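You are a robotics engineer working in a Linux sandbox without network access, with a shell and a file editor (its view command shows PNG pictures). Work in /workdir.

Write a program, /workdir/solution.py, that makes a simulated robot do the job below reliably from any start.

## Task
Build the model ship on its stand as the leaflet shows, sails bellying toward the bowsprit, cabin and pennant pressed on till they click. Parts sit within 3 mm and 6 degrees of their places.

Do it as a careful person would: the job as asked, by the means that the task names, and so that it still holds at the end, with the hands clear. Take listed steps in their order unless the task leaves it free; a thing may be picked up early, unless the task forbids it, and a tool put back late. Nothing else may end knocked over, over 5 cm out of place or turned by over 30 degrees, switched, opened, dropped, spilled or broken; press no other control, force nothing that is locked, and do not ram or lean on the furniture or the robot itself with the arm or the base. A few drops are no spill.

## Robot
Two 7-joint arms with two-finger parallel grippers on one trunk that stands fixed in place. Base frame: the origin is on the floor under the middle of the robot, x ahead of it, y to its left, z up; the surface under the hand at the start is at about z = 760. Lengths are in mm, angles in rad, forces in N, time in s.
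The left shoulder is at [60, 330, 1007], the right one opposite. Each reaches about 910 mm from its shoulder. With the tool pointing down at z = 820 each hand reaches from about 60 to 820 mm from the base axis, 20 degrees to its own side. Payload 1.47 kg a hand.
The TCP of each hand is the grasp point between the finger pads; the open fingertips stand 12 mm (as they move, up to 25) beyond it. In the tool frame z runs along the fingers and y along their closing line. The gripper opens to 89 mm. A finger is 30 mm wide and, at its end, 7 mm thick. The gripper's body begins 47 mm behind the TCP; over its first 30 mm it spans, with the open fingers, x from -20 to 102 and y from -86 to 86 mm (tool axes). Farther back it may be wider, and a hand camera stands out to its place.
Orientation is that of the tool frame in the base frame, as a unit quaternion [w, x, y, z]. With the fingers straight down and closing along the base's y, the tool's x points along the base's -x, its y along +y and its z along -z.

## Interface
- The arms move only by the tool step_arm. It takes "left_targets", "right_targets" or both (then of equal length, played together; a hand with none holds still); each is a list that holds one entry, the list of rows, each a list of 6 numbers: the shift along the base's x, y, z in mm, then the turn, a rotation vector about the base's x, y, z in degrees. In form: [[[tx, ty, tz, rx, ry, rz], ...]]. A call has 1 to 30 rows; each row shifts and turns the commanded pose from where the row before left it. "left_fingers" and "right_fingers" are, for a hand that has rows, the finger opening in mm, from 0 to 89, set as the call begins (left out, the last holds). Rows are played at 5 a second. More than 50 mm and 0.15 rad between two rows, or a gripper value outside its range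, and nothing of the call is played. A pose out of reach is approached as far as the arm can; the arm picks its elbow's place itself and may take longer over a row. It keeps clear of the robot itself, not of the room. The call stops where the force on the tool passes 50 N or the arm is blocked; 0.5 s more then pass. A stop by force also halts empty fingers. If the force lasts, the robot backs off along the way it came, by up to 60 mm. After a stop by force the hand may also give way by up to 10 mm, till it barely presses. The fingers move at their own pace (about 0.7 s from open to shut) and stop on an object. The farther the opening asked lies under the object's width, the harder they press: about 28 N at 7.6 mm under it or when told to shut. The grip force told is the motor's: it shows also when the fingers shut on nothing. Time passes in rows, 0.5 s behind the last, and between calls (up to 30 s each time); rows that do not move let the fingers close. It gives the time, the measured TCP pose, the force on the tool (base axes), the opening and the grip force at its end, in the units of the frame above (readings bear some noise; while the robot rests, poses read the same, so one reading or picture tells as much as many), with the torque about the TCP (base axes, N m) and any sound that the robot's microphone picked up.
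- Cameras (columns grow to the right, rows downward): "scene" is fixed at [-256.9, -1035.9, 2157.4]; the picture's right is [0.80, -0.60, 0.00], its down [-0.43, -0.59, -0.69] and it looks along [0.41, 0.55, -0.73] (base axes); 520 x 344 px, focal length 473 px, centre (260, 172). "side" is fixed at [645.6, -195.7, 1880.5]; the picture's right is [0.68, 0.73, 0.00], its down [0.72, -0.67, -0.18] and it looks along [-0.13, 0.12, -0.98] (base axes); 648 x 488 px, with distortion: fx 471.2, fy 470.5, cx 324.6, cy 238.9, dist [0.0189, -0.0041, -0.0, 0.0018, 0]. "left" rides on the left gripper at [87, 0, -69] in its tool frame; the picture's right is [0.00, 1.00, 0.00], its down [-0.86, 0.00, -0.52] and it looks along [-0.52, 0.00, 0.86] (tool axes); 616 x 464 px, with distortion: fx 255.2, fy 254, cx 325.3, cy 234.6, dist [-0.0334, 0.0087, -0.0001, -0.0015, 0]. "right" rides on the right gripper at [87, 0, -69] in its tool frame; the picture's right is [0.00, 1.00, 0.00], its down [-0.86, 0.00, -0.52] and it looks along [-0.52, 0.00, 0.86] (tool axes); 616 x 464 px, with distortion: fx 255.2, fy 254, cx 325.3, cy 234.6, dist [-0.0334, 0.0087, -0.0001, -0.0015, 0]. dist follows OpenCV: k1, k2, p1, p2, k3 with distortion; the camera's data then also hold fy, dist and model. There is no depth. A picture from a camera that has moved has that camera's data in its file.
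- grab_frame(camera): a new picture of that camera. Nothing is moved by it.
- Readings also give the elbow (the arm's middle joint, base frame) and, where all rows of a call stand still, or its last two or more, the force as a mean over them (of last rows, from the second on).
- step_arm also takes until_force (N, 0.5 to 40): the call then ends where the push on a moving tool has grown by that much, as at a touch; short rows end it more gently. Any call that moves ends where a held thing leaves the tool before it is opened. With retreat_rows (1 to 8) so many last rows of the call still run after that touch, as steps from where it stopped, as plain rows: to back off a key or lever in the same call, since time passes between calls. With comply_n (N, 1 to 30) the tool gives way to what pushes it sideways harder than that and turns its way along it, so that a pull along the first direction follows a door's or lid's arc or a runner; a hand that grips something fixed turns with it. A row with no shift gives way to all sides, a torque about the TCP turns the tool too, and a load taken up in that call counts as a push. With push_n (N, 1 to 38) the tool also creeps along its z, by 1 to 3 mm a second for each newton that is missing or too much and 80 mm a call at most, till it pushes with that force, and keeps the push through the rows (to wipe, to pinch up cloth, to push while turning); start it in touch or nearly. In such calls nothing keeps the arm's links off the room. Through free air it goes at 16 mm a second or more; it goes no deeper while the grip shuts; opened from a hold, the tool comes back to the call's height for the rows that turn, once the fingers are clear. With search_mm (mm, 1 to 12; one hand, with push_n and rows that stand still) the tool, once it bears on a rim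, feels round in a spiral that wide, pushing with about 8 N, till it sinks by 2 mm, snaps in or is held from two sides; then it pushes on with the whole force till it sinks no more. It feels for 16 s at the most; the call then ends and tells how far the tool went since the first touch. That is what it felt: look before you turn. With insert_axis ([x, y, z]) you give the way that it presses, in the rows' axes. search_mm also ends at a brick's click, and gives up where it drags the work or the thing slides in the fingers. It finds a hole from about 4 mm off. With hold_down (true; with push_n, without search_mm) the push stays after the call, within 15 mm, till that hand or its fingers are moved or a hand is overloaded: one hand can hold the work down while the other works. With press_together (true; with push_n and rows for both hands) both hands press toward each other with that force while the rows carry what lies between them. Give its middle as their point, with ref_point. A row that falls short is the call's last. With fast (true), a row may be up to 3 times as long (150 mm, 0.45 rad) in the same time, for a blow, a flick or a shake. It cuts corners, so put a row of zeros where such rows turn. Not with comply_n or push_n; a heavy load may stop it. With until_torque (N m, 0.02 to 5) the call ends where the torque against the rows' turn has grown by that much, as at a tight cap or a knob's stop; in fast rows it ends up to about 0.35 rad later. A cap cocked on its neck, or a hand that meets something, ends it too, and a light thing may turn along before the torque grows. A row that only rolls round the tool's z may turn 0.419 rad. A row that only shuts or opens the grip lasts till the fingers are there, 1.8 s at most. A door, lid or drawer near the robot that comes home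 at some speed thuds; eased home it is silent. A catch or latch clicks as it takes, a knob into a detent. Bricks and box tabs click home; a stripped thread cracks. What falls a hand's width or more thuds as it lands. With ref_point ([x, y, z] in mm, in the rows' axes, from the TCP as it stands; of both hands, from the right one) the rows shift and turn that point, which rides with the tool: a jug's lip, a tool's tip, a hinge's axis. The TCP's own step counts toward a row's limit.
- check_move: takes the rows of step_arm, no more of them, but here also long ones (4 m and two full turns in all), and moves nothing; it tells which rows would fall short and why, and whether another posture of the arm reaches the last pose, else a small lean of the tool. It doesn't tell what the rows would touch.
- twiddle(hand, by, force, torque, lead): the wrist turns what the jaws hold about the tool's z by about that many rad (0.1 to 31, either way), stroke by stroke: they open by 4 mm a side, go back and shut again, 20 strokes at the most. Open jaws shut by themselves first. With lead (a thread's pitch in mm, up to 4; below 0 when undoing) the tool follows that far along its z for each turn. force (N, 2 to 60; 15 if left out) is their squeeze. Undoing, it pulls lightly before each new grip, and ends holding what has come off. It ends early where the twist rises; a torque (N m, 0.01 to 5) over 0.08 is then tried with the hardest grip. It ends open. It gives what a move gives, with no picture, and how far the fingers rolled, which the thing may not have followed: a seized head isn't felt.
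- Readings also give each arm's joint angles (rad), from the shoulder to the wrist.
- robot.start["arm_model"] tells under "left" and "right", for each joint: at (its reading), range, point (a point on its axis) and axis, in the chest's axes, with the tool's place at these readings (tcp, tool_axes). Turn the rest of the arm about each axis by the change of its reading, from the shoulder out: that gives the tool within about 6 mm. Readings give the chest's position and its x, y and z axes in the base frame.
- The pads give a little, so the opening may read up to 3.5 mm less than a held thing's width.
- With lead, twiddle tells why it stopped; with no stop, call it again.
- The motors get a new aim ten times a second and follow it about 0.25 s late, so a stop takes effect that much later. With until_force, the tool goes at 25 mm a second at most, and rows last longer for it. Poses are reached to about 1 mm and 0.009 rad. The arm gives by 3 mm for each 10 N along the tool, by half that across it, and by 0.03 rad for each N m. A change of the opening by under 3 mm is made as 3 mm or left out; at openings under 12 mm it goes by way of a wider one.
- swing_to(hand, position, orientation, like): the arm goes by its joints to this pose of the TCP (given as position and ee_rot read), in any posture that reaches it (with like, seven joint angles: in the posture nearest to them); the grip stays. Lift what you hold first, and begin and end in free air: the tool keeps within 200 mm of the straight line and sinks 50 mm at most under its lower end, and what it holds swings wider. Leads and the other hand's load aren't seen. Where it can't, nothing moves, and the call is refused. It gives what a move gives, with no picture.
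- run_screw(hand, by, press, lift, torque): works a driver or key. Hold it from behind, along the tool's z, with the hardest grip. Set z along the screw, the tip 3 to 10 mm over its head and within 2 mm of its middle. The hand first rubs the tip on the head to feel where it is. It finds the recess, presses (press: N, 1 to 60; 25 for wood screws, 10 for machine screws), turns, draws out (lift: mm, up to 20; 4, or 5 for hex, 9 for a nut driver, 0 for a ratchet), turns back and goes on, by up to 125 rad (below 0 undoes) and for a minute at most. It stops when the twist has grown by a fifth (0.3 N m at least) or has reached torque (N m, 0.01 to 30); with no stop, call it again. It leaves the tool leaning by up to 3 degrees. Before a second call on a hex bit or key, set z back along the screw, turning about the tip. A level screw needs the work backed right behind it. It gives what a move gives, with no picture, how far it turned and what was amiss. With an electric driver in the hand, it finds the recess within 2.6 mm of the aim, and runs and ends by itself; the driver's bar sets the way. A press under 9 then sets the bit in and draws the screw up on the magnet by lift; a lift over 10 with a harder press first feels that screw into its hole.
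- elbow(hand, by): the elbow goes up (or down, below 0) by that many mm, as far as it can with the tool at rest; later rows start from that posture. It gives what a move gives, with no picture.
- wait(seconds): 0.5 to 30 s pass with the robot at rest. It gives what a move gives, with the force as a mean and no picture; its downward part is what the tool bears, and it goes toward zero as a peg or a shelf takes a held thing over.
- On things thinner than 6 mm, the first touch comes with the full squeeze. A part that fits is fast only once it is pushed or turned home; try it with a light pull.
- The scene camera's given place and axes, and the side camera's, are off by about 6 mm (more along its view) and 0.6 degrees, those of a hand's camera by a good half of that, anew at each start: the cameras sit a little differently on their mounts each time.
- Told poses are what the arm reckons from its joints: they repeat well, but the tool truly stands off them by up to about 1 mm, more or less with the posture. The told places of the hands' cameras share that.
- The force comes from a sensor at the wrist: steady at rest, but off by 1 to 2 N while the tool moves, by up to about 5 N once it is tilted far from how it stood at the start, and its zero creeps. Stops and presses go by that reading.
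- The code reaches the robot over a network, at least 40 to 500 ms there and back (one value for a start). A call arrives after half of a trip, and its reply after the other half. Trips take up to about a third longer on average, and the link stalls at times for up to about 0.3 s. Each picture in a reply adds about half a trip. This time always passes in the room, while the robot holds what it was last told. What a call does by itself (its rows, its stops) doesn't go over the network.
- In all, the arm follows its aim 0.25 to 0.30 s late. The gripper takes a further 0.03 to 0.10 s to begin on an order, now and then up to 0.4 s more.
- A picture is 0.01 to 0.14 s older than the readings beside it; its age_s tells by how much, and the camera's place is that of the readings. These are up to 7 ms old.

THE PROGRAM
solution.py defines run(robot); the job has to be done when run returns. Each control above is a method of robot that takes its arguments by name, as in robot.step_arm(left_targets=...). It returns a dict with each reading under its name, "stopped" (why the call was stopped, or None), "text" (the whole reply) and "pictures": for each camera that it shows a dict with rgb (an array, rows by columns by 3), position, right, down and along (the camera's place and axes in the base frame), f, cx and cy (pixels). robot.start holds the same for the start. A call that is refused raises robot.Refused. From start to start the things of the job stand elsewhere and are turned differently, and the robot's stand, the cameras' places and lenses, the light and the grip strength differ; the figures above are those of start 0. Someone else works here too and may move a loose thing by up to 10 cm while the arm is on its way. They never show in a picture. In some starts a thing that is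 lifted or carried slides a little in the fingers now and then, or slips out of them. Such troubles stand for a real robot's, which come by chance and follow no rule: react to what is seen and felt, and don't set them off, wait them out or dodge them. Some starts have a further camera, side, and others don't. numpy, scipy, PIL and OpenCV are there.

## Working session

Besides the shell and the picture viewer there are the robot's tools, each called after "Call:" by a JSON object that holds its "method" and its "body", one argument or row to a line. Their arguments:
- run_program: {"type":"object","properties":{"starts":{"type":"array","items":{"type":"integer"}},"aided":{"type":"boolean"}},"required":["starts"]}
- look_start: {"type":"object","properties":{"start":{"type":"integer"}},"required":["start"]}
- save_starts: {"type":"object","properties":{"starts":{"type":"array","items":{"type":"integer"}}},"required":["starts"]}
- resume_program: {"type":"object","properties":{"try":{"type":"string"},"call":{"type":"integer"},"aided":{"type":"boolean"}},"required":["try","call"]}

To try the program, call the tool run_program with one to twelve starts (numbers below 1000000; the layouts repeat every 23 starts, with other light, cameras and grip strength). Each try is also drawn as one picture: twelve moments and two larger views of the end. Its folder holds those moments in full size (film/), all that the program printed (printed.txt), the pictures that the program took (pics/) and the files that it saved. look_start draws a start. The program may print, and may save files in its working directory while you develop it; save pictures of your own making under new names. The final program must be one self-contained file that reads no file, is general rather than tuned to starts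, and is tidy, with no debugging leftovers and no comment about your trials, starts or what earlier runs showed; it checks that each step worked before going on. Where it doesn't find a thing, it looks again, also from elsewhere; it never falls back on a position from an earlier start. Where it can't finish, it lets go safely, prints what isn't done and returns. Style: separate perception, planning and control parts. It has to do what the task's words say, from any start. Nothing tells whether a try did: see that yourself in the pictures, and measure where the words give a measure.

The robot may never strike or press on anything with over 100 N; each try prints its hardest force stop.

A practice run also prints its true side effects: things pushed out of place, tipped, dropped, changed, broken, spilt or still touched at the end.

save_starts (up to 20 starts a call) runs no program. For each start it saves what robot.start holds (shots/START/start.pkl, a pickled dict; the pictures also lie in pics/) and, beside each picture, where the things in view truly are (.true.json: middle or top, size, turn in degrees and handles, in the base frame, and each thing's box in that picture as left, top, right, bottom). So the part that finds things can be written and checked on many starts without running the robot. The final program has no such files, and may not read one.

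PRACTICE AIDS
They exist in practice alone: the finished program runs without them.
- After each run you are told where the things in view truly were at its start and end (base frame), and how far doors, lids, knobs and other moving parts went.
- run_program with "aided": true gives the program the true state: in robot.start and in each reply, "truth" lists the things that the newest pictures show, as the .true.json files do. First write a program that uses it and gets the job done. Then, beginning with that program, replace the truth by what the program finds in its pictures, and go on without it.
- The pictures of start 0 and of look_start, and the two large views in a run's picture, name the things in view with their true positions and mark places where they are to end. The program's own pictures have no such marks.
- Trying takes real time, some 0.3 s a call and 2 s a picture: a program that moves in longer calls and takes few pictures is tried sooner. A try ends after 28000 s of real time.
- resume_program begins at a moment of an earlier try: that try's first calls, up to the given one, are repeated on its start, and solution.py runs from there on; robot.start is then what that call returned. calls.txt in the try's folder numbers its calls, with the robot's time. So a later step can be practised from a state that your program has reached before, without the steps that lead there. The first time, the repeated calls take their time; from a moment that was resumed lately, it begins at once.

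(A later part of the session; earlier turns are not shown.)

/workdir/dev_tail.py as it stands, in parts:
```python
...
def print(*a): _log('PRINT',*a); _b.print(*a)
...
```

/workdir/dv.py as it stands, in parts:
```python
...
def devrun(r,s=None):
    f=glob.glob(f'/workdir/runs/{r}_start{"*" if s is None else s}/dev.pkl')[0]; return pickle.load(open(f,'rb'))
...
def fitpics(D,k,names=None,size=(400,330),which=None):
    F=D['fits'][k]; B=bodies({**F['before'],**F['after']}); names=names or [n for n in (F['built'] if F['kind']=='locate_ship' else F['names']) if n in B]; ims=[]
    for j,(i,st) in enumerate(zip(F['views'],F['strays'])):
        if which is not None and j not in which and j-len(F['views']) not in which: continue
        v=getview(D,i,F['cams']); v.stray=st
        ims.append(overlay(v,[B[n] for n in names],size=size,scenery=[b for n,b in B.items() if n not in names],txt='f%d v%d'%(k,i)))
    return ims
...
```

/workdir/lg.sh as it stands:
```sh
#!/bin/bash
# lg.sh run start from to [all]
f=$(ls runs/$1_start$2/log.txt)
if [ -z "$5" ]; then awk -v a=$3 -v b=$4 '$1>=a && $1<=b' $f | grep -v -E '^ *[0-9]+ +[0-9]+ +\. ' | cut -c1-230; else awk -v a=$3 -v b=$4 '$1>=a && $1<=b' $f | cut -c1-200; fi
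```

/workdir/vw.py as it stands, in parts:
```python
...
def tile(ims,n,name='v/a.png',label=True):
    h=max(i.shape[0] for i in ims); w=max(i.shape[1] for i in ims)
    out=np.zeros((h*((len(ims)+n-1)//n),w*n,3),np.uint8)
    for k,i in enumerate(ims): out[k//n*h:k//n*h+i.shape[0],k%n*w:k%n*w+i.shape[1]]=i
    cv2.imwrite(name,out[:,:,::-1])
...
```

```bash
cd /workdir && sed -n 261,500p src/f_job.py; cat dev_tail.py
```

```text
    def poke(self, hand, name, point):
        """Sets a hand's shut fingertips on a point of a part; gives the force that it read before."""
        options = self.planner.pokings(hand, name, point)
        if not options:
            raise Setback(f"there is no way to press on the {name}")
        tool = self.scene.parts[name].pose @ options[0].grasp.pose
        self.rig.fingers(hand, 0)
        self.go_to(hand, raised(tool, 30), options[0].joints)
        self.rig.slide(hand, raised(tool, 5), 10)
        free = self.rig.force(hand)
        if self.rig.touch(hand, raised(tool, -8), 2.5, 1.0) < 1.5:
            raise Setback(f"the fingertips did not meet the {name}")
        return free

    def press_home(self, name, hand, force):
        """Presses on a part's top till it clicks. For the cabin the other hand holds the hull down on its stand."""
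        pokes = [(hand, name, (0, 0, SHAPES[name].corners[:, 2].max()), force)]
        if name == "cabin":
            pokes.append((OTHER[hand], "hull", DECK_GRIP, 0.55 * force))
        frees = {presser: self.poke(presser, part, point) for presser, part, point, _ in pokes}
        starts = {presser: self.rig.tool(presser) for presser in frees}
        for presser, _, _, push in reversed(pokes):
            self.rig.press(presser, push, starts[presser][2, 3] - 6, frees[presser], 1.5 if presser == hand else 2.5)
        for presser, start in starts.items():
            self.rig.slide(presser, raised(start, 30), 8)
        self.park(OTHER[hand])
        self.rig.slide(hand, backed(self.rig.tool(hand), 40))


# ======================================================================================
# The job
# ======================================================================================

PATIENCE = 25
# The pushes with which a part that should click is pressed, one after the other.
PUSHES = {"cabin": (32, 36, 40), "pennant": (18, 26)}


class Builder(Worker):
    """Carries out the leaflet's steps, checking each, and takes up again where one went wrong."""

    def __init__(self, robot):
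        super().__init__(robot)
        self.clicked, self.presses, self.misses, self.moves = set(), Counter(), Counter(), Counter()
        self.berth = None

    # ---- getting parts into the right hand

    def lay_aside(self, name):
        """Moves a part to a free spot."""
        for _ in range(4):
            if not self.scene.parts[name].hand:
                picking = self.planner.relay(name, self.berth)
                self.park(OTHER[picking.hand])
                self.take(name, picking)
        if not self.scene.parts[name].hand:
            raise Setback(f"the {name} could not be picked up")
        held = self.holding(name)
        way = self.planner.layby(name, held, self.berth)
        self.park(OTHER[held.hand])
        self.set_down(name, *way)

    def bring(self, name, goal):
        """Gets a part into a hand that can put it at its goal; gives how that hand does it."""
        for _ in range(10):
            part = self.scene.parts[name]
            if part.hand:
                held = self.holding(name)
                ways = [(option, end) for end in goals_of(name, goal)
                        for option in self.planner.mountings(name, end, [held.grasp], [held.hand])]
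                if ways:
                    option, end = min(ways, key=lambda way: way[0].cost)
                    part.pose = part.pose @ inverse(end) @ goal
                    self.park(OTHER[held.hand])
                    return replace(option, grasp=self.holding(name).grasp)
                meeting = self.planner.handover(name, goal, [held]).meeting
                if meeting:
                    self.park(OTHER[held.hand])
                    self.go(held.hand, meeting.joints)
                    self.take(name, meeting.taking)
                else:
                    self.lay_aside(name)
            elif covers := self.planner.covers(name):
                self.lay_aside(covers[0])
            elif picking := self.planner.fetching(name, goal).picking:
                self.park(OTHER[picking.hand])
                self.take(name, picking)
            else:
                self.unblock(name, goal)
        raise Setback(f"the {name} could not be brought")

    def unblock(self, name, goal):
        """For a part that cannot be brought from where it lies: looks again, then moves it or its neighbour."""
        self.find(name)
        if self.planner.fetching(name, goal).picking:
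            return
        gaps = {other: gap(self.scene.parts[name], self.scene.parts[other], 80) for other in self.scene.loose(name)}
        if self.planner.pickings(name, 3000) or min(gaps.values(), default=80) >= 80:
            self.lay_aside(name)
        else:
            self.lay_aside(min(gaps, key=gaps.get))

    def clear_for(self, name):
        """With both hands free: moves other parts that are in the ship's way, or that it would block."""
        if len(self.free_hands()) == 2:
            for other in dict.fromkeys(self.planner.intruders(self.berth) + self.planner.cornered(self.berth)):
                if other != name and self.moves[other] < 2:
                    self.moves[other] += 1
                    self.lay_aside(other)

    # ---- the steps

    def place_stand(self):
        """Sets the stand where both arms can work on it, and clears the room that the ship needs."""
        self.berth = self.planner.berth()
        self.clear_for("stand")
        self.set_down("stand", self.bring("stand", self.berth), self.berth)
        if np.greater(gap_between(self.berth, self.scene.parts["stand"].pose), (25, 10)).any() or lean(self.scene.parts["stand"].pose) > 2:
            raise Setback("the stand does not stand as it was put")
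        self.scene.built.append("stand")

    def put_on(self, name):
        """Fits a part onto the ship; after a miss with a second look, after two with a new grasp."""
        self.berth = self.scene.parts["stand"].pose
        self.clear_for(name)
        if self.misses[name] % 3 == 2:
            self.misses[name] += 1
            self.lay_aside(name)
        option = self.bring(name, self.scene.seat(name))
        hand, clicks = option.hand, self.rig.clicks
        if not self.line_up(name, option):
            raise Setback(f"the {name} or the ship has shifted")
        free = self.rig.force(hand)
        if not self.insert(name):
            self.misses[name] += 1
            raise Setback(f"the {name} did not go in")
        if name == "pennant" and self.rig.clicks == clicks:
            self.rig.press(hand, PUSHES[name][0], self.rig.tool(hand)[2, 3] - 7, free, 1.0)
        self.scene.built.append(name)
        self.clicked = self.clicked | {name} if self.rig.clicks > clicks else self.clicked - {name}
        self.presses[name] = 0
        self.release(name)
        self.check(name, hand)

    def make_fast(self, name):
        """Presses a part that has not clicked yet."""
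        hand, clicks = "left" if name == "cabin" else "right", self.rig.clicks
        self.presses[name] += 1
        self.park(OTHER[hand])
        try:
            self.press_home(name, hand, PUSHES[name][self.presses[name] - 1])
        finally:
            self.clicked |= {name} if self.rig.clicks > clicks else set()
        self.check(name, hand)

    def check(self, name, hand):
        self.open_wide(hand)
        views = self.glances(hand)
        self.scene.locate_ship(views)
        self.confirm(name, views)

    def confirm(self, name, views):
        """Makes sure that a part sits on its seat, with more views if these leave doubt; if not, it is to be fitted anew."""
        if self.scene.judge(name, views):
            return
        views = self.look_at(self.scene.middle(name), 200, 3)
        self.scene.locate_ship(views)
        seated = self.scene.judge(name, views)
        if seated is None:
            self.scene.lose(name)
        elif not seated:
            self.scene.unbuild(name)
        if not seated:
            raise Setback(f"the {name} does not sit in its place")

    def inspect(self):
        views = self.find_ship()
        for name in ORDER[1:]:
            self.confirm(name, views)

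    def advance(self):
        """Does the next thing that is due; tells whether the ship is finished."""
        for name in ORDER:
            if name not in self.scene.parts:
                self.find(name)
            elif name not in self.scene.built:
                self.put_on(name) if name in BASES else self.place_stand()
            elif name in PUSHES and name not in self.clicked and self.presses[name] < len(PUSHES[name]):
                self.make_fast(name)
            else:
                continue
            return False
        self.inspect()
        return True

    def recover(self):
        """After a setback: finds out what the hands still hold, and keeps only the part that is due."""
        self.rig.call("wait", seconds=1.0)
        for hand in HANDS:
            with suppress(Setback):
                self.check_load(hand)
        due = next((name for name in ORDER if name not in self.scene.built), None)
        for name in [self.scene.load(hand) for hand in HANDS]:
            if name not in (None, due):
                self.lay_aside(name)

    def finish(self):
        """Puts down what is still held, clears the hands and tells what is not done."""
        for hand in HANDS:
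            with suppress(Setback):
                if self.scene.load(hand):
                    self.lay_aside(self.scene.load(hand))
        for hand in HANDS * 2:
            with suppress(Setback):
                self.park(hand)
        undone = [f"the {name} is not fitted" for name in ORDER if name not in self.scene.built]
        undone += [f"the {name} did not click" for name in PUSHES if name in self.scene.built and name not in self.clicked]
        print("Not done: " + "; ".join(undone) + "." if undone else "The ship is built.")

    def build(self):
        self.survey()
        setbacks, troubled = 0, False
        while setbacks < PATIENCE:
            try:
                if troubled:
                    self.recover()
                troubled = False
                if self.advance():
                    break
            except Setback as setback:
                print(f"Setback: {setback}.")
                setbacks, troubled = setbacks + 1, True
        self.finish()


def run(robot):
    Builder(robot).build()

# ---------------------------------------------------------------- development only
import time as _time, pickle as _pickle, traceback as _tb, builtins as _b
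np.set_printoptions(precision=1, suppress=True, linewidth=200)
_CAP=950; PATIENCE=6
_LOG=[]; _FITS=[]; _VIEWS=[]; _N=[0]; _T=[0.0]; _DEPTH=[0]; _TRUTH={}; _STATES={}; _B=[None]; _START={}
def _log(*a): _LOG.append('%3d %5.0f '%(_N[0],_T[0])+' '*_DEPTH[0]+' '.join(str(x) for x in a))
def print(*a): _log('PRINT',*a); _b.print(*a)
_call=Rig.call
def _c(self,control,**k):
    _N[0]+=1
    if _N[0]>_CAP: raise SystemExit('call cap')
    try: r=_call(self,control,**k)
    except Setback as e: _log('REFUSED',e); raise
    _T[0]=r.get('time',_T[0])
    for t in r.get('truth') or []: _TRUTH.setdefault(_N[0],{})[t['name']]=t
    if control not in('grab_frame','wait') or 'heard' in r:
        h=k.get('hand') or ('left' if 'left_targets' in k else 'right' if 'right_targets' in k else None)
        extra={a:b for a,b in k.items() if 'targets' not in a and a not in('hand','position','orientation','like')}
        odd={a:b for a,b in r.items() if not a.startswith(('left','right','chest','stopped')) and a not in('time','text','stopped','pictures','truth')}
        hs=[h] if h else HANDS
        _log('.',control[:5],*[x for h in hs for x in(h[0].upper(),np.array(self.readings[h+'_position']),'F',self.force(h),'w',self.opening(h))],extra or '',odd or '',(r['stopped'] or '').replace('the force on the tool changed by as much as was asked','TOUCH')[15:70],
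             'q off %.2f'%abs(self.joints(h)-k['like']).max() if control=='swing_to' and abs(self.joints(h)-k['like']).max()>0.1 else '')
    return r
Rig.call=_c
_vi=View.__init__
def _v(self,camera,rgb,tools,openings):
    _vi(self,camera,rgb,tools,openings); self.index=len(_VIEWS)
    _VIEWS.append(dict(png=cv2.imencode('.png',rgb[:,:,::-1])[1],hand=self.hand,tools=tools,openings=openings,call=_N[0]))
View.__init__=_v
def _dump(parts): return {n:(b.pose.copy(),b.hand) for n,b in parts.items()}
def _cams(): return {h:(c.error,c.gain,c.certainty) for h,c in _B[0].rig.cameras.items()}
_Q=[]
_ex=examine
def examine(*a,**k):
    r=_ex(*a,**k); _Q.append(r); return r
def _see(name):
    f=getattr(Scene,name)
    def g(self,*a,**k):
        views=next(x for x in a if isinstance(x,list)); before=_dump(self.parts); t=_time.process_time(); _Q.clear(); built=list(self.built); r=f(self,*a,**k); after=_dump(self.parts)
        names=[x for x in a if isinstance(x,str)] or (['stand'] if name=='locate_ship' else [])
        if name=='measure': names=list(r); after.update({n:(s.body.pose.copy(),s.body.hand) for n,s in r.items()}); q=' '.join('q%.2f/%d'%(s.share,s.count) for s in r.values()); names=names+['stand']
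        elif name=='sight':
            q='q0 %.2f best %.2f/%d n%d'%(_Q[0].share if _Q else 0,r.share,r.count,len(_Q))
            if r.body: after[names[0]]=(r.body.pose.copy(),None)
        elif _Q: s=best_of(_Q); q='q0 %.2f best %.2f/%d n%d'%(_Q[0].share,s.share,s.count,len(_Q))
        else: q=''
        _FITS.append(dict(views=[v.index for v in views],before=before,after=after,names=names,built=built,strays=[v.stray for v in views],cams=_cams(),call=_N[0],kind=name))
        d=['%s %s'%(n,step_between(before[n][0],after[n][0])*[1,1,1,57,57,57] if n in before and n in after and before[n][1]==after[n][1] else (_show(after[n][0]),round(lean(after[n][0]))) if n in after else None) for n in names]
        _log('FIT%d'%(len(_FITS)-1),name,'v%s'%str([v.index for v in views]).replace(' ',''),r if name.startswith('loc') else '',q,*d,'%.0fs'%(_time.process_time()-t) if _time.process_time()-t>2 else ''); return r
    setattr(Scene,name,g)
for _n in 'sight locate_ship track measure'.split(): _see(_n)
_ju=Scene.judge
def _j(self,name,views):
    r=_ju(self,name,views); F=_FITS[-1]['after']; _log('JUDGE',name,r,'off seat',step_between(np.eye(4),inverse(F[BASES[name]][0]@SEATS[name])@F[name][0])*[1,1,1,57,57,57]); return r
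Scene.judge=_j
def _show(x):
    if isinstance(x,Option): return '<%s w%.0f at%s z%s y%s c%.1f>'%(x.hand,x.grasp.width,x.grasp.pose[:3,3].round(),x.grasp.pose[:3,2],x.grasp.pose[:3,1],x.cost)
    if isinstance(x,np.ndarray) and x.shape==(4,4): return '%s h%.0f'%(x[:3,3].round(),heading(x))
    return x if isinstance(x,(str,int,float)) else ''
def _trace(cls,name):
    f=getattr(cls,name)
    def g(self,*a,**k):
        if cls is Planner:
            t=_time.process_time(); r=f(self,*a,**k)
            if _time.process_time()-t>2: _log(name,_show(a[0]),'%.0fs'%(_time.process_time()-t))
            return r
        _B[0]=self; sc=self.scene
        _log(name.upper(),*[_show(x) for x in a]); _DEPTH[0]+=1
        _STATES.setdefault(_N[0],dict(step=name,parts=_dump(sc.parts),lost=dict(sc.lost),built=list(sc.built),boards=[b.pose for b in sc.boards],back=sc.back,berth=self.berth,
             grasps={n:vars(x).copy() for n,x in self.grasps.items()},cams=_cams(),readings={k:x for k,x in self.rig.readings.items() if k not in('pictures','truth','text')},tried=list(self.planner.tried),
             book=[self.clicked.copy(),self.presses.copy(),self.misses.copy(),self.moves.copy()]))
        try: return f(self,*a,**k)
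        except Setback as e:
            if not hasattr(e,'seen'): e.seen=1; _log('RAISED',e,[x.name for x in _tb.extract_tb(e.__traceback__)][1:])
            raise
        finally: _DEPTH[0]-=1
    setattr(cls,name,g)
for _n in 'survey take set_down put_on place_stand line_up insert release find look_at find_ship recover poke make_fast inspect lay_aside unblock finish'.split(): _trace(Builder,_n)
for _n in 'fetching handover path layby relay cornered'.split(): _trace(Planner,_n)
_run=run
def run(robot):
    _START.update({k:v for k,v in robot.start.items() if k!='pictures'},pictures={h:robot.start['pictures'][h] for h in HANDS} if 'left' in robot.start.get('pictures',{}) else {})
    try: _run(robot)
    except BaseException: _log(_tb.format_exc()); _b.print(_tb.format_exc()[-600:])
    finally:
        _log('cpu %.0f'%_time.process_time(),'MB',__import__('resource').getrusage(0).ru_maxrss//1000)
        open('log.txt','w').write('\n'.join(_LOG)+'\n'); _pickle.dump(dict(fits=_FITS,views=_VIEWS,truth=_TRUTH,states=_STATES,start=_START),open('dev.pkl','wb'))
```

```bash
cd /workdir && ls runs | tail -12; cat dv.py rs.py t17.py; grep -n -E "PUT_ON pennant" runs/015_start4/log.txt
```

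```text
013_start3
013_start7
014_start0
014_start1
014_start2
014_start3
015_start0
015_start1
015_start11
015_start2
015_start3
015_start4
"viewing dev runs"
from lib import *
import glob
def devrun(r,s=None):
    f=glob.glob(f'/workdir/runs/{r}_start{"*" if s is None else s}/dev.pkl')[0]; return pickle.load(open(f,'rb'))
def getview(D,i,cams=None):
    v=D['views'][i]; p=cv2.imdecode(v['png'],1)[:,:,::-1].copy(); h=v['hand']; st=D['start']; c=Camera(h,st['pictures'][h],pose_of(Rotation.from_quat(np.roll(st[h+'_ee_rot'],-1)).as_matrix(),st[h+'_position']))
    if cams is None:
        L=[f['cams'] for f in D['fits'] if f['call']>=v['call']] or [f['cams'] for f in D['fits']][-1:]
        cams=L[0] if L else None
    if cams: c.error,c.gain,c.certainty=cams[v['hand']]
    V=View(c,p,v['tools'],v['openings']); V.index=i; return V
def bodies(d): return {n:Body(SHAPES[n],P,h) for n,(P,h) in d.items()}
def fitpics(D,k,names=None,size=(400,330),which=None):
    F=D['fits'][k]; B=bodies({**F['before'],**F['after']}); names=names or [n for n in (F['built'] if F['kind']=='locate_ship' else F['names']) if n in B]; ims=[]
    for j,(i,st) in enumerate(zip(F['views'],F['strays'])):
        if which is not None and j not in which and j-len(F['views']) not in which: continue
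        v=getview(D,i,F['cams']); v.stray=st
        ims.append(overlay(v,[B[n] for n in names],size=size,scenery=[b for n,b in B.items() if n not in names],txt='f%d v%d'%(k,i)))
    return ims
def raw(D,i,box=None,z=1):
    im=cv2.imdecode(D['views'][i]['png'],1)[::-1,::-1,::-1]
    if box: im=im[box[1]:box[3],box[0]:box[2]]
    im=cv2.resize(np.ascontiguousarray(im),None,fx=z,fy=z,interpolation=cv2.INTER_CUBIC); im=(255*(im/255.)**0.8).astype(np.uint8); cv2.putText(im,'v%d'%i,(4,18),0,0.55,(0,255,255),2); return im
"restores a dev run's state for offline planning"
from dv import *
import mock
def restore(r,s,call=None,D=None):
    D=D or devrun(r,s); k=max(c for c in D['states'] if call is None or c<=call); S=D['states'][k]
    rob=mock.MockRobot(0); rob.start=D['start']; rob.arms={h:Arm(rob.start,h) for h in HANDS}
    b=Builder(rob); b.rig.readings.update(S['readings']); b.rig.aims={h:b.rig.tool(h) for h in HANDS}
    rob.q={h:b.rig.joints(h) for h in HANDS}; rob.w={h:b.rig.opening(h) for h in HANDS}
    sc=b.scene; sc.furnish([Body(SHAPES['board'],P) for P in S['boards']],S['back']); b.berth=S['berth']; sc.built=list(S['built']); sc.lost=dict(S['lost'])
    sc.parts.update(bodies(S['parts'])); b.grasps={n:Grasp(**g) for n,g in S['grasps'].items()}; b.planner.tried=list(S['tried']); b.clicked,b.presses,b.misses,b.moves=S['book']
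    for h,c in S['cams'].items(): cam=b.rig.cameras[h]; cam.error,cam.gain,cam.certainty=c
    print('state',k,S['step']); return b,D
def show(o): return '<%s w%.0f at%s z%s y%s c%.1f>'%(o.hand,o.grasp.width,o.grasp.pose[:3,3].round(),o.grasp.pose[:3,2],o.grasp.pose[:3,1],o.cost)
from dv import *
import sys
D=devrun(sys.argv[1],int(sys.argv[2])); ims=[raw(D,int(i)) for i in sys.argv[3:]]
tile(ims,3 if len(ims)>4 else 2)
509:568   949 PUT_ON pennant
686:773  1330 PUT_ON pennant
708:789  1398 PUT_ON pennant
```

```bash
cd /workdir && ./lg.sh 015 4 568 790 all | cut -c1-190
```

```text
568   949  FIT77 locate_ship v[106,107,108] True q0 0.49 best 0.49/2481 n9 stand [ 0.3 -0.9 -0.1 -0.4 -0.  -0.1] 13s
568   949  FIT78 measure v[106,107,108]  q0.74/614 middle mast [-0.1 -0.3  0.4 -0.1 -0.  -0.1] stand [0. 0. 0. 0. 0. 0.] 
568   949  JUDGE middle mast True off seat [ 0.3 -0.4 -0.5  0.  -0.1 -0.4]
568   949 PUT_ON pennant
568   949  UNBLOCK pennant [ 599.  -19. 1023.] h-91
568   949   FIND pennant
568   949    LOOK_AT  290 3
569   969     . swing L [ 606.7  -10.5 1116.6] F [-0.1  0.1  0.9] w 88.4    
570   970     . swing L [661.9 447.  980.1] F [0.2 0.3 1.1] w 88.4    
573   975     . swing L [633.2 520.3 981.2] F [0.  0.1 0.9] w 88.4    
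576   979     . swing L [611.3 458.6 972.1] F [0.1 0.1 1. ] w 88.4    
577   981     . swing L [578.1 381.9 962. ] F [-0.1 -0.1  1.5] w 88.4    
579   982    FIT79 sight v[109,110,111]  q0 0.53 best 0.56/120 n53 pennant [ 0.4 -0.5  0.9 -3.  22.  -0.9] 
579   982   fetching pennant 2s
579   982  UNBLOCK pennant [ 599.  -19. 1023.] h-91
579   982   FIND pennant
579   982    LOOK_AT  290 3
580   988     . swing L [608.4 422.1 981.5] F [-0.2  0.1  1. ] w 88.4    
583   992     . swing L [616.1 472.1 981.1] F [0.  0.1 1. ] w 88.4    
584   995     . swing L [620.2 522.2 981.1] F [-0.2  0.   1.1] w 88.4    
587   998     . swing L [583.6 502.9 979.5] F [ 0.  -0.1  1. ] w 88.4    
588   999     . swing L [520.7 488.1 961.3] F [0.  0.4 1. ] w 88.4    
590  1000    FIT80 sight v[112,113,114]  q0 0.66 best 0.66/120 n27 pennant [ 0.2 -0.8 -0.9  1.6 -0.6  0.3] 
590  1000   LAY_ASIDE pennant
590  1000    relay pennant 2s
590  1000    TAKE pennant <left w15 at[-7. 20. 14.] z[ 0.3 -0.9  0.1] y[ 0.9  0.3 -0. ] c4.3>
591  1007     . step_ L [521.1 488.3 961.6] F [0.1 0.3 1.3] w 27.2 {'left_fingers': 26.8}   
592  1009     . swing L [561.4 479.1 933.1] F [0.2 0.2 0.8] w 27.2    
593  1012     . swing L [597.6 468.7 895.9] F [0.  0.3 1.4] w 27.2    
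594  1014     . swing L [627.9 456.6 851. ] F [-0.1  0.   1.3] w 27.2    
595  1015     . step_ L [627.8 456.6 851.1] F [ 0.  -0.2  1.4] w 88.8 {'left_fingers': 89.0}   
596  1016     . step_ L [588.2 462.5 851.2] F [-0.3  0.2  1.1] w 88.8    
599  1020     . step_ L [667.6 451.5 850.3] F [-0.3  0.1  1. ] w 88.8    
602  1022     . step_ L [627.2 457.2 850.7] F [-0.2 -0.2  1.1] w 88.8    
604  1023     FIT81 sight v[115,116,117]  q0 0.65 best 0.65/199 n27 pennant [ 0.1 -0.6  3.9 -2.4  3.6 -0.3] 
605  1025     . step_ L [627.6 457.4 851.2] F [0.  0.3 1. ] w 26.8 {'left_fingers': 26.8}   
606  1026     . step_ L [633.3 460.6 854.2] F [-0.4  0.1  1.3] w 26.8    
607  1032     . step_ L [631.1 463.1 789.7] F [-0.4  0.3  1. ] w 26.8 {'until_force': 4.0}   
608  1033     . step_ L [631.1 463.1 789.7] F [-0.4  0.   1.1] w 14.8 {'left_fingers': 0.0}   
609  1035     . step_ L [631.2 462.6 834.7] F [-0.1  0.1  0.8] w 14.8    
611  1036     FIT82 track v[118]  q0 0.55 best 0.55/48 n1 pennant [-0.3 -1.2 -0.9  0.6  3.6 -0.9] 
611  1036    layby pennant 6s
611  1036    SET_DOWN pennant <left w15 at[-8. 20. 12.] z[ 0.3 -0.9  0.1] y[0.9 0.3 0. ] c5.5> [693. 403. 799.] h18
612  1047     . swing L [596.5 422.5 820.2] F [-0.2  0.   0.7] w 14.8    
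613  1050     . swing L [622.3 395.8 868.8] F [-0.7 -0.4  0.8] w 14.8    
614  1052     . swing L [698.  426.  834.8] F [-0.8 -1.1  1.3] w 14.8    
616  1053     FIT83 track v[119]  q0 0.59 best 0.59/47 n1 pennant [ 0.3 -0.  -0.4 -0.1  1.1  0.4] 
617  1054     . step_ L [698.2 426.8 818.9] F [-0.3 -0.8  1.3] w 14.8    
618  1058     . step_ L [697.8 426.2 804.7] F [-0.4 -0.5  1.9] w 14.8 {'until_force': 2.5}  17 (left hand): TOUCH; the commanded pose now lies on t 
618  1058     RELEASE pennant
619  1059      . step_ L [697.7 426.2 804.7] F [-0.3 -0.7  1.7] w 14.8    
620  1060      . step_ L [698.4 425.4 805.3] F [ 0.3 -1.7  4. ] w 26.4 {'left_fingers': 26.8}   
621  1062      . step_ L [670.7 479.5 828. ] F [-0.3 -1.   1.4] w 26.8    
622  1063     . step_ L [674.4 466.8 865.5] F [-0.6 -0.3  1.1] w 26.8    
625  1066     . step_ L [635.  462.3 825.7] F [-0.6 -0.6  1.6] w 26.8    
628  1068     . step_ L [670.3 479.8 827.7] F [-0.5 -0.6  1.2] w 26.8    
630  1069     FIT84 sight v[120,121,122]  q0 0.06 best 0.84/139 n105 pennant [ -1.   -8.  -21.2  72.7  11.2 -15.7] 3s
630  1069  fetching pennant 3s
630  1069  TAKE pennant <left w15 at[-5. 21. -0.] z[ 0.2 -1.   0. ] y[-1.  -0.2  0. ] c4.0>
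631  1076   . step_ L [670.3 479.8 827.7] F [-0.4 -0.8  1.2] w 26.8 {'left_fingers': 26.8}   
632  1077   . step_ L [670.1 479.9 837.9] F [-0.7 -0.5  1.4] w 26.8    
633  1082   . swing L [694.6 372.6 887.3] F [-0.6  0.   0.8] w 26.8    
634  1083   . swing L [690.2 400.4 862.3] F [-0.2  0.1  1.1] w 26.8    
635  1084   . step_ L [690.4 399.9 862.2] F [0.  0.1 1. ] w 88.4 {'left_fingers': 89.0}   
636  1086   . step_ L [690.1 360.2 864.1] F [-0.3  0.2  1. ] w 88.4    
639  1089   . step_ L [690.6 440.1 859.8] F [0.  0.1 1.1] w 88.4    
642  1091   . step_ L [689.9 400.7 861.6] F [-0.3  0.4  1.1] w 88.4    
644  1092   FIT85 sight v[123,124,125]  q0 0.81 best 0.81/217 n27 pennant [ 0.4  1.1 -0.7 -1.3 -1.6  0.5] 
645  1095   . step_ L [690.  400.5 861.7] F [-0.3 -0.1  1.1] w 26.4 {'left_fingers': 26.8}   
646  1096   . step_ L [688.6 402.8 861.1] F [-0.1 -0.2  1.2] w 26.4    
647  1101   . step_ L [690.8 398.5 795.9] F [-0.2  0.2  1. ] w 26.4 {'until_force': 4.0}   
648  1102   . step_ L [690.8 398.2 795.7] F [-0.3  0.2  1.4] w 14.4 {'left_fingers': 0.0}   
649  1104   . step_ L [690.3 398.2 840.9] F [0.  0.3 0.6] w 14.4    
651  1105   FIT86 track v[126]  q0 0.72 best 0.72/84 n1 pennant [-1.  -0.3  0.5 -1.  -0.  -0.5] 
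652  1110  . swing L [658.7 327.  858.6] F [-0.2  0.2  1. ] w 14.4    
653  1113  . swing L [663.4 297.9 912.2] F [-0.5 -0.5  0.9] w 14.4    
654  1114  . swing L [667.5 296.6 848.9] F [-0.7 -0.6  1. ] w 14.4    
654  1114  TAKE pennant <right w3 at[-3.  0. 48.] z[-0.3  0.  -1. ] y[-0. -1. -0.] c3.2>
655  1115   . step_ R [ 400.  -559.3 1119.6] F [-0.7  0.7 -0.8] w 15.6 {'right_fingers': 15.2}   
655  1115   path right 2s
656  1121   . swing R [ 698.2 -218.2 1061. ] F [-0.8  0.4 -0.6] w 15.6    
657  1123   . swing R [626.4 251.6 974.8] F [-0.5  0.3 -0.6] w 15.6    
658  1125   . swing R [626.5 208.2 907.8] F [-0.7  0.5 -0.4] w 15.6    
659  1126   . step_ R [626.5 208.4 907.7] F [-0.7  0.5 -0.3] w 88.4 {'right_fingers': 89.0}   
660  1128   . step_ R [660.7 210.7 928.1] F [-0.8  0.6 -0.7] w 88.4    
663  1131   . step_ R [611.6 183.1 934.9] F [-0.7  0.7 -0.3] w 88.4    
666  1134   . step_ R [626.4 209.4 908.2] F [-0.7  0.6 -0.3] w 88.4    
668  1135   FIT87 track v[127,128,129]  q0 0.33 best 0.34/162 n68 pennant [ 0.9  0.2 -0.2 -0.5 -0.5 -1.5] 
669  1137   . step_ R [626.2 209.4 908.1] F [-0.7  0.7 -0.3] w 14.8 {'right_fingers': 15.2}   
670  1139   . step_ R [627.5 208.1 908.8] F [-0.6  0.6 -0.4] w 14.8    
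671  1145   . step_ R [648.3 249.7 865. ] F [-0.8  0.5 -0.3] w 14.8 {'until_force': 4.0}   
672  1146   . step_ R [648.3 249.5 864.8] F [-0.5  0.3 -0.3] w 2.8 {'right_fingers': 0.0}   
673  1147   . step_ L [667.2 296.9 849. ] F [-0.6 -0.8  1.2] w 26.8 {'left_fingers': 26.8}   
674  1149   . step_ L [633.6 347.8 871.2] F [-0.5 -0.9  1.2] w 26.8    
676  1150   FIT88 track v[130]  q0 0.53 best 0.53/78 n1 pennant [ 0.4  0.3 -1.   0.   0.5  1. ] 
677  1152  . swing L [544.9 414.  993.4] F [-0.1 -0.4  0.9] w 26.8    q off 0.10
678  1154  . swing L [ 400.   560.  1120.8] F [-0.3 -0.1  1.3] w 26.8    
678  1154  LINE_UP pennant <right w3 at[-4. -0. 48.] z[-0.3 -0.  -1. ] y[ 0. -1. -0.] c3.2>
679  1158   . swing R [ 659.5  130.1 1027.7] F [-0.4  0.7 -0.5] w 2.8    
680  1160   . swing R [ 584.4  -39.5 1177.2] F [-0.3  0.9 -0.3] w 2.8    
681  1162   . swing R [ 597.6  -13.9 1110.4] F [-0.4  0.7 -0.7] w 2.8    
682  1163   . step_ R [ 562.6  -14.3 1109.1] F [-0.1  0.4 -0.7] w 2.8    
685  1167   . step_ R [ 632.8  -15.  1110.3] F [-0.5  0.6 -0.7] w 2.8    
688  1169   . step_ R [ 597.5  -14.6 1109.2] F [-0.2  0.6 -0.8] w 2.8    
690  1170   FIT89 track v[133]  q0 0.49 best 0.49/79 n1 pennant [-1.4 -0.   1.8  0.  -2.1 -0.3] 
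690  1170   FIT90 locate_ship v[131,132,133] False q0 0.45 best 0.45/1920 n9 stand [0. 0. 0. 0. 0. 0.] 7s
691  1179   . swing R [ 647.6 -481.5 1060.5] F [-0.3  0.7 -0.8] w 2.8    
691  1179   FIND_SHIP
691  1179    LOOK_AT  290 3
692  1181     . step_ L [ 400.   560.  1119.9] F [-0.3 -0.1  1. ] w 88.8 {'left_fingers': 89.0}   
693  1184     . swing L [ 588.3   66.6 1070.5] F [-0.3 -0.2  1. ] w 88.8    
696  1189     . swing L [ 596.5  -32.1 1095.8] F [0.  0.2 1.3] w 88.8    
699  1193     . swing L [ 512.   -83.  1070.3] F [0.4 0.  1.1] w 88.8    
701  1194    FIT91 locate_ship v[134,135,136] True q0 0.49 best 0.49/3166 n8 stand [-1.   2.7 -1.5  0.4  0.1  0.1] 11s
702  1207   . swing L [ 573.2  295.6 1107.2] F [ 0.  -0.2  1.5] w 88.8    
703  1209   . swing L [ 400.   559.5 1119.8] F [-0.1 -0.1  1. ] w 88.8    
704  1211   . swing R [ 597.1  -12.5 1109.5] F [-0.3  0.7 -0.4] w 2.8    
705  1212   . step_ R [ 561.9  -13.2 1108.2] F [-0.3  0.4 -0.5] w 2.8    
708  1215   . step_ R [ 632.3  -14.  1109.1] F [-0.2  0.4 -1. ] w 2.8    
711  1217   . step_ R [ 597.3  -13.4 1108.5] F [-0.5  0.6 -0.5] w 2.8    
713  1218   FIT92 track v[139]  q0 0.50 best 0.50/81 n1 pennant [-0.3 -0.1  0.8  0.6  1.3  0.3] 
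713  1218   FIT93 locate_ship v[137,138,139] True q0 0.46 best 0.46/1963 n9 stand [-0.4 -3.1  0.5 -0.2  0.1 -0.2] 8s
713  1218   FIT94 measure v[137,138,139]  q0.55/231 q0.14/942 pennant [-0.5 -0.   1.3 -0.   2.3  0.2] tall mast [ 0.  -0.2  2.7 -0.1 -0.3 -1. ] stand [-0.  -0.1  0.  -0.   0.  -0. ] 
714  1228   . step_ R [ 597.8  -20.2 1092.1] F [-0.4  0.8 -0.2] w 2.8    
716  1229   FIT95 measure v[137,138,140]  q0.56/222 q0.13/977 pennant [-0.3 -0.   0.6 -0.1  0.6  0.3] tall mast [ 0.3 -1.   2.4 -0.3 -0.3  0.3] stand [ 0.2 -0.1  0.1 -0.  -0.1 -0. ] 
716  1229  INSERT pennant
717  1232   . step_ R [ 597.   -21.  1089.4] F [-0.4  0.6 -0.6] w 2.8    
718  1238   . step_ R [ 597.4  -20.8 1072. ] F [-0.5  0.7  0.8] w 2.8 {'until_force': 4.0}  27 (right hand): TOUCH; the commanded pose now lies on  
719  1239  . step_ R [ 597.3  -20.9 1071.9] F [-0.4  0.7  1.8] w 2.8    
720  1240  . step_ R [ 597.3  -21.  1071.8] F [-0.5  0.6  3.3] w 2.8    
721  1241  . step_ R [ 597.3  -21.  1071.7] F [-0.3  0.6  4.4] w 2.8    
722  1242  . step_ R [ 597.3  -20.9 1071.6] F [-0.5  0.6  5.6] w 2.8    
723  1243  . step_ R [ 597.3  -20.8 1071.6] F [-0.4  0.7  6.6] w 2.8    
724  1244  . step_ R [ 597.4  -20.7 1071.5] F [-0.4  0.8  7.7] w 2.8    
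725  1245  . step_ R [ 597.3  -20.7 1071.5] F [-0.5  0.7  8.7] w 2.8    
726  1246  . step_ R [ 597.2  -20.8 1071.5] F [-0.4  0.8  9.7] w 2.8    
727  1247  . step_ R [ 597.5  -20.5 1071.3] F [-0.4  0.8 10.5] w 2.8    
728  1248  . step_ R [ 597.6  -20.7 1071.3] F [-0.2  0.9 11.5] w 2.8    
729  1250  . step_ R [ 597.7  -20.8 1071.3] F [-0.5  0.8 12.7] w 2.8    
730  1251  . step_ R [ 597.6  -20.8 1071.3] F [-0.4  0.8 12.6] w 2.8    
731  1252  . step_ R [ 597.7  -21.  1071.3] F [-0.3  0.8 13.9] w 2.8    
732  1253  . step_ R [ 597.7  -20.5 1071.2] F [-0.4  0.8 15.8] w 2.8    
733  1254  . step_ R [ 597.7  -20.5 1071.2] F [-0.3  1.  15.9] w 2.8    
734  1255  . step_ R [ 598.3  -20.4 1071.3] F [-0.4  1.  16.9] w 2.8    
735  1256  . step_ R [ 598.7  -20.3 1071.3] F [-0.3  1.  18.2] w 2.8    
735  1256  RELEASE pennant
736  1257   . step_ R [ 597.8  -20.4 1071.9] F [-0.6  0.7  1.1] w 2.8    
737  1258   . step_ R [ 598.2  -20.4 1070.8] F [-0.6  0.6 -0.3] w 14.8 {'right_fingers': 15.2} {'heard': 'thud'}  
738  1260   . step_ R [ 595.7  -40.6 1132.5] F [-0.6  0.5 -0.8] w 14.8    
739  1261  . step_ R [ 595.6  -40.4 1132.7] F [-0.7  0.5 -0.4] w 88.8 {'right_fingers': 89.0}   
740  1263  . step_ R [ 556.1  -39.8 1131.8] F [-0.8  0.8 -0.4] w 88.8    
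743  1266  . step_ R [ 635.4  -40.2 1134.3] F [-0.9  0.7 -0.5] w 88.8    
746  1268  . step_ R [ 595.5  -39.9 1132.5] F [-0.5  0.6 -0.8] w 88.8    
748  1269  FIT96 locate_ship v[141,142,143] False q0 0.43 best 0.43/2041 n9 stand [0. 0. 0. 0. 0. 0.] 3s
748  1269  FIT97 measure v[141,142,143]  q0.02/181 q0.15/840 pennant [ 0.8 -0.9 -0.6 -0.3 -0.2 -0.1] tall mast [ 0.5 -1.7 -0.1 -1.5 -0.1 -0.1] stand [-0.1  0.2 -0.1  0.1 -0.   0.1] 
748  1269  JUDGE pennant None off seat [ 2.7  2.2 -3.   1.3  1.4  0. ]
748  1269  LOOK_AT  200 3
749  1275   . swing R [ 588.1  -64.9 1149.6] F [-0.3  0.6 -0.4] w 88.8    
752  1279   . swing R [ 581.8  -52.8 1150.2] F [-0.7  0.5 -0.4] w 88.8    
753  1281   . swing R [ 578.7  -44.8 1152.8] F [-0.6  0.6 -0.6] w 88.8    
756  1284   . swing R [ 572.3  -34.8 1149.7] F [-0.3  0.5 -1.2] w 88.8    
757  1286   . swing R [ 563.2  -22.5 1150. ] F [-0.4  0.4 -0.9] w 88.8    
759  1287  FIT98 locate_ship v[144,145,146] False q0 0.44 best 0.44/2257 n9 stand [0. 0. 0. 0. 0. 0.] 12s
759  1287  FIT99 measure v[144,145,146]  q0.05/150 q0.23/623 pennant [ 1.1 -0.6  0.3  0.2 -0.1 -0.2] tall mast [-1.  -3.2 -0.5 -0.8 -1.2  1.2] stand [-0.9  1.6 -0.6  0.2  0.1  0.1] 
759  1287  JUDGE pennant None off seat [-1.3  7.4 -1.7  0.1  1.1 -1.3]
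759  1287  RAISED the pennant does not sit in its place ['put_on', 'check', 'confirm']
759  1287 PRINT Setback: the pennant does not sit in its place.
759  1287 RECOVER
760  1302 FIND pennant
760  1302  LOOK_AT  290 3
761  1304   . swing R [529.8  42.3 961.2] F [-0.6  0.3 -1.1] w 88.8    
763  1305   path right 7s
764  1315   . swing R [ 636.6   13.  1058.7] F [-0.5  0.5 -1. ] w 88.8    
765  1317   . swing R [ 695.  -152.   959.9] F [-0.3  0.5 -1.3] w 88.8    
766  1319   . swing R [ 655.  -112.   962.1] F [-0.3  0.8 -0.8] w 88.8    
768  1320   path right 4s
769  1325   . swing R [ 636.6 -120.9 1007.4] F [-0.2  0.6 -0.8] w 88.8    
770  1328   . swing R [ 483.6 -127.4  964.4] F [-0.3  0.6 -0.8] w 88.8    
771  1329   . swing R [523.9 -95.  962.7] F [-0.5  0.5 -0.6] w 88.8    
773  1330  FIT100 sight v[147,148,149]  q0 0.01 best 0.54/41 n232 pennant ('[589.   9. 853.] h100', 121) 9s
773  1330 PUT_ON pennant
773  1330  cornered [598. -20. 760.] h-91 8s
773  1330  fetching pennant 6s
773  1330  UNBLOCK pennant [ 597.  -20. 1022.] h-91
773  1330   FIND pennant
773  1330    LOOK_AT  290 3
774  1355     . swing R [ 541.2 -350.  1037.8] F [-0.4  0.6 -0.9] w 88.8    
775  1356     . swing R [ 400.2 -559.8 1120.2] F [-0.3  0.6 -1.1] w 88.8    
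776  1360     . swing L [ 535.7  345.6 1076.3] F [-0.3  0.1  0.9] w 88.8    
777  1362     . swing L [ 509.3   51.7 1034. ] F [-0.1 -0.1  0.9] w 88.8    q off 0.20
778  1364     . swing L [505.5  11.6 961.4] F [ 0.2 -0.2  1. ] w 88.8    
780  1365     path left 2s
781  1369     . swing L [ 504.3   70.3 1014.5] F [ 0.5 -0.2  1.1] w 88.8    
782  1372     . swing L [555.2  96.1 980.7] F [ 0.  -0.2  0.6] w 88.8    
783  1374     . swing L [612.8 117.4 961.5] F [-0.4 -0.2  0.7] w 88.8    
786  1378     . swing L [648.2  43.2 980.8] F [ 0.3 -0.1  0.6] w 88.8    
788  1379    FIT101 sight v[150,151,152]  q0 0.38 best 0.58/118 n285 pennant [ 15.1   1.8  -6.2 -38.7 129.  -38.4] 11s
788  1379   fetching pennant 3s
788  1379   LAY_ASIDE pennant
788  1379    RAISED there is no way to move the pennant ['lay_aside', 'g', 'relay']
788  1379 PRINT Setback: there is no way to move the pennant.
788  1379 RECOVER
789  1398 PUT_ON pennant
789  1398  cornered [598. -20. 760.] h-91 4s
789  1398  fetching pennant 4s
789  1398  UNBLOCK pennant [ 597.  -20. 1022.] h-91
789  1398   FIND pennant
789  1398    LOOK_AT  290 3
790  1407     . swing L [624.7  38.2 981.5] F [ 0.  -0.1  0.8] w 88.8    
```

```bash
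cd /workdir && export OMP_NUM_THREADS=1 OPENBLAS_NUM_THREADS=1; grep -n -E "JUDGE|PUT_ON|locate_ship" runs/015_start4/log.txt | cut -c1-170 | head -60; cat > t32.py <<'E'
from dv import *
D=devrun('015',4)
ims=fitpics(D,95,names=['pennant','tall mast','middle mast','short mast'],size=(616,464))+fitpics(D,99,names=['pennant','tall mast','middle mast','short mast'],size=(616,464),which=[0])
tile(ims,2)
T=D['truth']
for c in sorted(T):
    if 'tall mast' in ' '.join(T[c]): 
        for n,t in T[c].items():
            if 'tall' in n and c>330: print(c,n,{k:v for k,v in t.items() if k not in('name','box','size')})
E
python3 t32.py | tail -40 | cut -c1-200
```

```text
54: 66   119 PUT_ON hull
81: 98   165   FIT18 locate_ship v[20,21,22] True q0 0.81 best 0.81/195 n1 stand [ 1.  -0.5 -0.  -0.5 -0.   0.1] 
96:116   188  FIT21 locate_ship v[24,25,26] True q0 0.77 best 0.77/1945 n1 stand [ 0.7 -0.1  0.3 -0.1 -0.6 -0. ] 
98:116   188  JUDGE hull True off seat [ 0.  -0.5  0.3 -0.  -0.1 -0.1]
99:116   188 PUT_ON cabin
122:146   231   FIT27 locate_ship v[31,32,33] True q0 0.75 best 0.75/1227 n1 stand [-0.8 -0.4  0.9  0.1  0.1 -0.1] 
137:164   253  FIT30 locate_ship v[35,36,37] True q0 0.70 best 0.70/1342 n1 stand [ 0.3 -0.4 -0.3  0.2 -0.1 -0.2] 
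139:164   253  JUDGE cabin True off seat [ 0.7  0.5  0.2 -0.9 -0.9  0.3]
176:203   307  FIT32 locate_ship v[38,39,40] True q0 0.69 best 0.69/1462 n1 stand [-2.5  0.4  0.1  0.2  0.6 -0.1] 
178:203   307  JUDGE cabin True off seat [ 0.8 -0.6  0.  -4.3 -1.1  0.2]
179:203   307 PUT_ON bowsprit
209:239   367   FIT37 locate_ship v[45,46,47] True q0 0.71 best 0.71/713 n1 stand [ 1.7  0.4 -2.9  0.3  0.3  0. ] 
223:254   388  FIT40 locate_ship v[49,50] True q0 0.68 best 0.68/1021 n1 stand [-0.1 -1.2  1.4 -0.2 -0.3  0.2] 
225:254   388  JUDGE bowsprit True off seat [ 1.4 -0.   1.4  0.  -1.  -0.1]
226:254   388 PUT_ON tall mast
248:275   429 PUT_ON tall mast
297:333   534   FIT50 locate_ship v[62,63,64] True q0 0.72 best 0.72/867 n1 stand [ 2.6 -0.5  1.   0.  -0.6 -0.1] 
313:352   560  FIT53 locate_ship v[66,67,68] True q0 0.68 best 0.68/1681 n1 stand [-1.2  0.   1.  -0.3  0.6 -0. ] 
315:352   560  JUDGE tall mast True off seat [ 0.5 -0.3 -0.9  0.4 -0.4 -0.3]
316:352   560 PUT_ON short mast
365:409   665   FIT60 locate_ship v[77,78] True q0 0.69 best 0.69/1162 n1 stand [ 0.2  0.5 -0.9  0.1 -0.1 -0.1] 
381:428   692  FIT63 locate_ship v[80,81,82] True q0 0.47 best 0.47/2393 n9 stand [ 0.6 -0.4 -0.5 -0.5 -0.3 -0.7] 8s
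383:428   692  JUDGE short mast True off seat [ 0.3 -0.3 -0.3 -0.3 -0.1  0.6]
384:428   692 PUT_ON middle mast
404:448   741 PUT_ON middle mast
433:480   795 PUT_ON middle mast
490:549   916   FIT74 locate_ship v[103,104] True q0 0.52 best 0.52/645 n9 stand [-0.9 -0.6 -1.2  0.3  0.2 -0. ] 6s
506:568   949  FIT77 locate_ship v[106,107,108] True q0 0.49 best 0.49/2481 n9 stand [ 0.3 -0.9 -0.1 -0.4 -0.  -0.1] 13s
508:568   949  JUDGE middle mast True off seat [ 0.3 -0.4 -0.5  0.  -0.1 -0.4]
509:568   949 PUT_ON pennant
611:690  1170   FIT90 locate_ship v[131,132,133] False q0 0.45 best 0.45/1920 n9 stand [0. 0. 0. 0. 0. 0.] 7s
619:701  1194    FIT91 locate_ship v[134,135,136] True q0 0.49 best 0.49/3166 n8 stand [-1.   2.7 -1.5  0.4  0.1  0.1] 11s
627:713  1218   FIT93 locate_ship v[137,138,139] True q0 0.46 best 0.46/1963 n9 stand [-0.4 -3.1  0.5 -0.2  0.1 -0.2] 8s
659:748  1269  FIT96 locate_ship v[141,142,143] False q0 0.43 best 0.43/2041 n9 stand [0. 0. 0. 0. 0. 0.] 3s
661:748  1269  JUDGE pennant None off seat [ 2.7  2.2 -3.   1.3  1.4  0. ]
668:759  1287  FIT98 locate_ship v[144,145,146] False q0 0.44 best 0.44/2257 n9 stand [0. 0. 0. 0. 0. 0.] 12s
670:759  1287  JUDGE pennant None off seat [-1.3  7.4 -1.7  0.1  1.1 -1.3]
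686:773  1330 PUT_ON pennant
708:789  1398 PUT_ON pennant
764 tall mast {'centre': [591.0, -35.0, 928.0], 'yaw': -91.0, 'tilt': 5, 'foot_top_z': [820.0, 1036.0]}
765 tall mast {'centre': [591.0, -35.0, 928.0], 'yaw': -91.0, 'tilt': 5, 'foot_top_z': [820.0, 1036.0]}
766 tall mast {'centre': [591.0, -35.0, 928.0], 'yaw': -91.0, 'tilt': 5, 'foot_top_z': [820.0, 1036.0]}
767 tall mast {'centre': [591.0, -35.0, 928.0], 'yaw': -91.0, 'tilt': 5, 'foot_top_z': [820.0, 1036.0]}
768 tall mast {'centre': [591.0, -35.0, 928.0], 'yaw': -91.0, 'tilt': 5, 'foot_top_z': [820.0, 1036.0]}
769 tall mast {'centre': [591.0, -35.0, 928.0], 'yaw': -91.0, 'tilt': 5, 'foot_top_z': [820.0, 1036.0]}
770 tall mast {'centre': [591.0, -35.0, 928.0], 'yaw': -91.0, 'tilt': 5, 'foot_top_z': [820.0, 1036.0]}
771 tall mast {'centre': [591.0, -35.0, 928.0], 'yaw': -91.0, 'tilt': 5, 'foot_top_z': [820.0, 1036.0]}
772 tall mast {'centre': [591.0, -35.0, 928.0], 'yaw': -91.0, 'tilt': 5, 'foot_top_z': [820.0, 1036.0]}
773 tall mast {'centre': [591.0, -35.0, 928.0], 'yaw': -91.0, 'tilt': 5, 'foot_top_z': [820.0, 1036.0]}
774 tall mast {'centre': [591.0, -35.0, 928.0], 'yaw': -91.0, 'tilt': 5, 'foot_top_z': [820.0, 1036.0]}
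775 tall mast {'centre': [591.0, -35.0, 928.0], 'yaw': -91.0, 'tilt': 5, 'foot_top_z': [820.0, 1036.0]}
776 tall mast {'centre': [591.0, -35.0, 928.0], 'yaw': -91.0, 'tilt': 5, 'foot_top_z': [820.0, 1036.0]}
777 tall mast {'centre': [591.0, -35.0, 928.0], 'yaw': -91.0, 'tilt': 5, 'foot_top_z': [820.0, 1036.0]}
778 tall mast {'centre': [591.0, -35.0, 928.0], 'yaw': -91.0, 'tilt': 5, 'foot_top_z': [820.0, 1036.0]}
779 tall mast {'centre': [591.0, -35.0, 928.0], 'yaw': -91.0, 'tilt': 5, 'foot_top_z': [820.0, 1036.0]}
780 tall mast {'centre': [591.0, -35.0, 928.0], 'yaw': -91.0, 'tilt': 5, 'foot_top_z': [820.0, 1036.0]}
781 tall mast {'centre': [591.0, -35.0, 928.0], 'yaw': -91.0, 'tilt': 5, 'foot_top_z': [820.0, 1036.0]}
782 tall mast {'centre': [591.0, -35.0, 928.0], 'yaw': -91.0, 'tilt': 5, 'foot_top_z': [820.0, 1036.0]}
783 tall mast {'centre': [591.0, -35.0, 928.0], 'yaw': -91.0, 'tilt': 5, 'foot_top_z': [820.0, 1036.0]}
784 tall mast {'centre': [591.0, -35.0, 928.0], 'yaw': -91.0, 'tilt': 5, 'foot_top_z': [820.0, 1036.0]}
785 tall mast {'centre': [591.0, -35.0, 928.0], 'yaw': -91.0, 'tilt': 5, 'foot_top_z': [820.0, 1036.0]}
786 tall mast {'centre': [591.0, -35.0, 928.0], 'yaw': -91.0, 'tilt': 5, 'foot_top_z': [820.0, 1036.0]}
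787 tall mast {'centre': [591.0, -35.0, 928.0], 'yaw': -91.0, 'tilt': 5, 'foot_top_z': [820.0, 1036.0]}
788 tall mast {'centre': [591.0, -35.0, 928.0], 'yaw': -91.0, 'tilt': 5, 'foot_top_z': [820.0, 1036.0]}
789 tall mast {'centre': [591.0, -35.0, 928.0], 'yaw': -91.0, 'tilt': 5, 'foot_top_z': [820.0, 1036.0]}
790 tall mast {'centre': [591.0, -35.0, 928.0], 'yaw': -91.0, 'tilt': 5, 'foot_top_z': [820.0, 1036.0]}
791 tall mast {'centre': [591.0, -35.0, 928.0], 'yaw': -91.0, 'tilt': 5, 'foot_top_z': [820.0, 1036.0]}
792 tall mast {'centre': [591.0, -35.0, 928.0], 'yaw': -91.0, 'tilt': 5, 'foot_top_z': [820.0, 1036.0]}
793 tall mast {'centre': [591.0, -35.0, 928.0], 'yaw': -91.0, 'tilt': 5, 'foot_top_z': [820.0, 1036.0]}
794 tall mast {'centre': [591.0, -35.0, 928.0], 'yaw': -91.0, 'tilt': 5, 'foot_top_z': [820.0, 1036.0]}
795 tall mast {'centre': [591.0, -35.0, 928.0], 'yaw': -91.0, 'tilt': 5, 'foot_top_z': [820.0, 1036.0]}
796 tall mast {'centre': [591.0, -35.0, 928.0], 'yaw': -91.0, 'tilt': 5, 'foot_top_z': [820.0, 1036.0]}
797 tall mast {'centre': [591.0, -35.0, 928.0], 'yaw': -91.0, 'tilt': 5, 'foot_top_z': [820.0, 1036.0]}
798 tall mast {'centre': [591.0, -35.0, 928.0], 'yaw': -91.0, 'tilt': 5, 'foot_top_z': [820.0, 1036.0]}
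799 tall mast {'centre': [591.0, -35.0, 928.0], 'yaw': -91.0, 'tilt': 5, 'foot_top_z': [820.0, 1036.0]}
800 tall mast {'centre': [591.0, -35.0, 928.0], 'yaw': -91.0, 'tilt': 5, 'foot_top_z': [820.0, 1036.0]}
801 tall mast {'centre': [591.0, -35.0, 928.0], 'yaw': -91.0, 'tilt': 5, 'foot_top_z': [820.0, 1036.0]}
802 tall mast {'centre': [591.0, -35.0, 928.0], 'yaw': -91.0, 'tilt': 5, 'foot_top_z': [820.0, 1036.0]}
803 tall mast {'centre': [591.0, -35.0, 928.0], 'yaw': -91.0, 'tilt': 5, 'foot_top_z': [820.0, 1036.0]}
```

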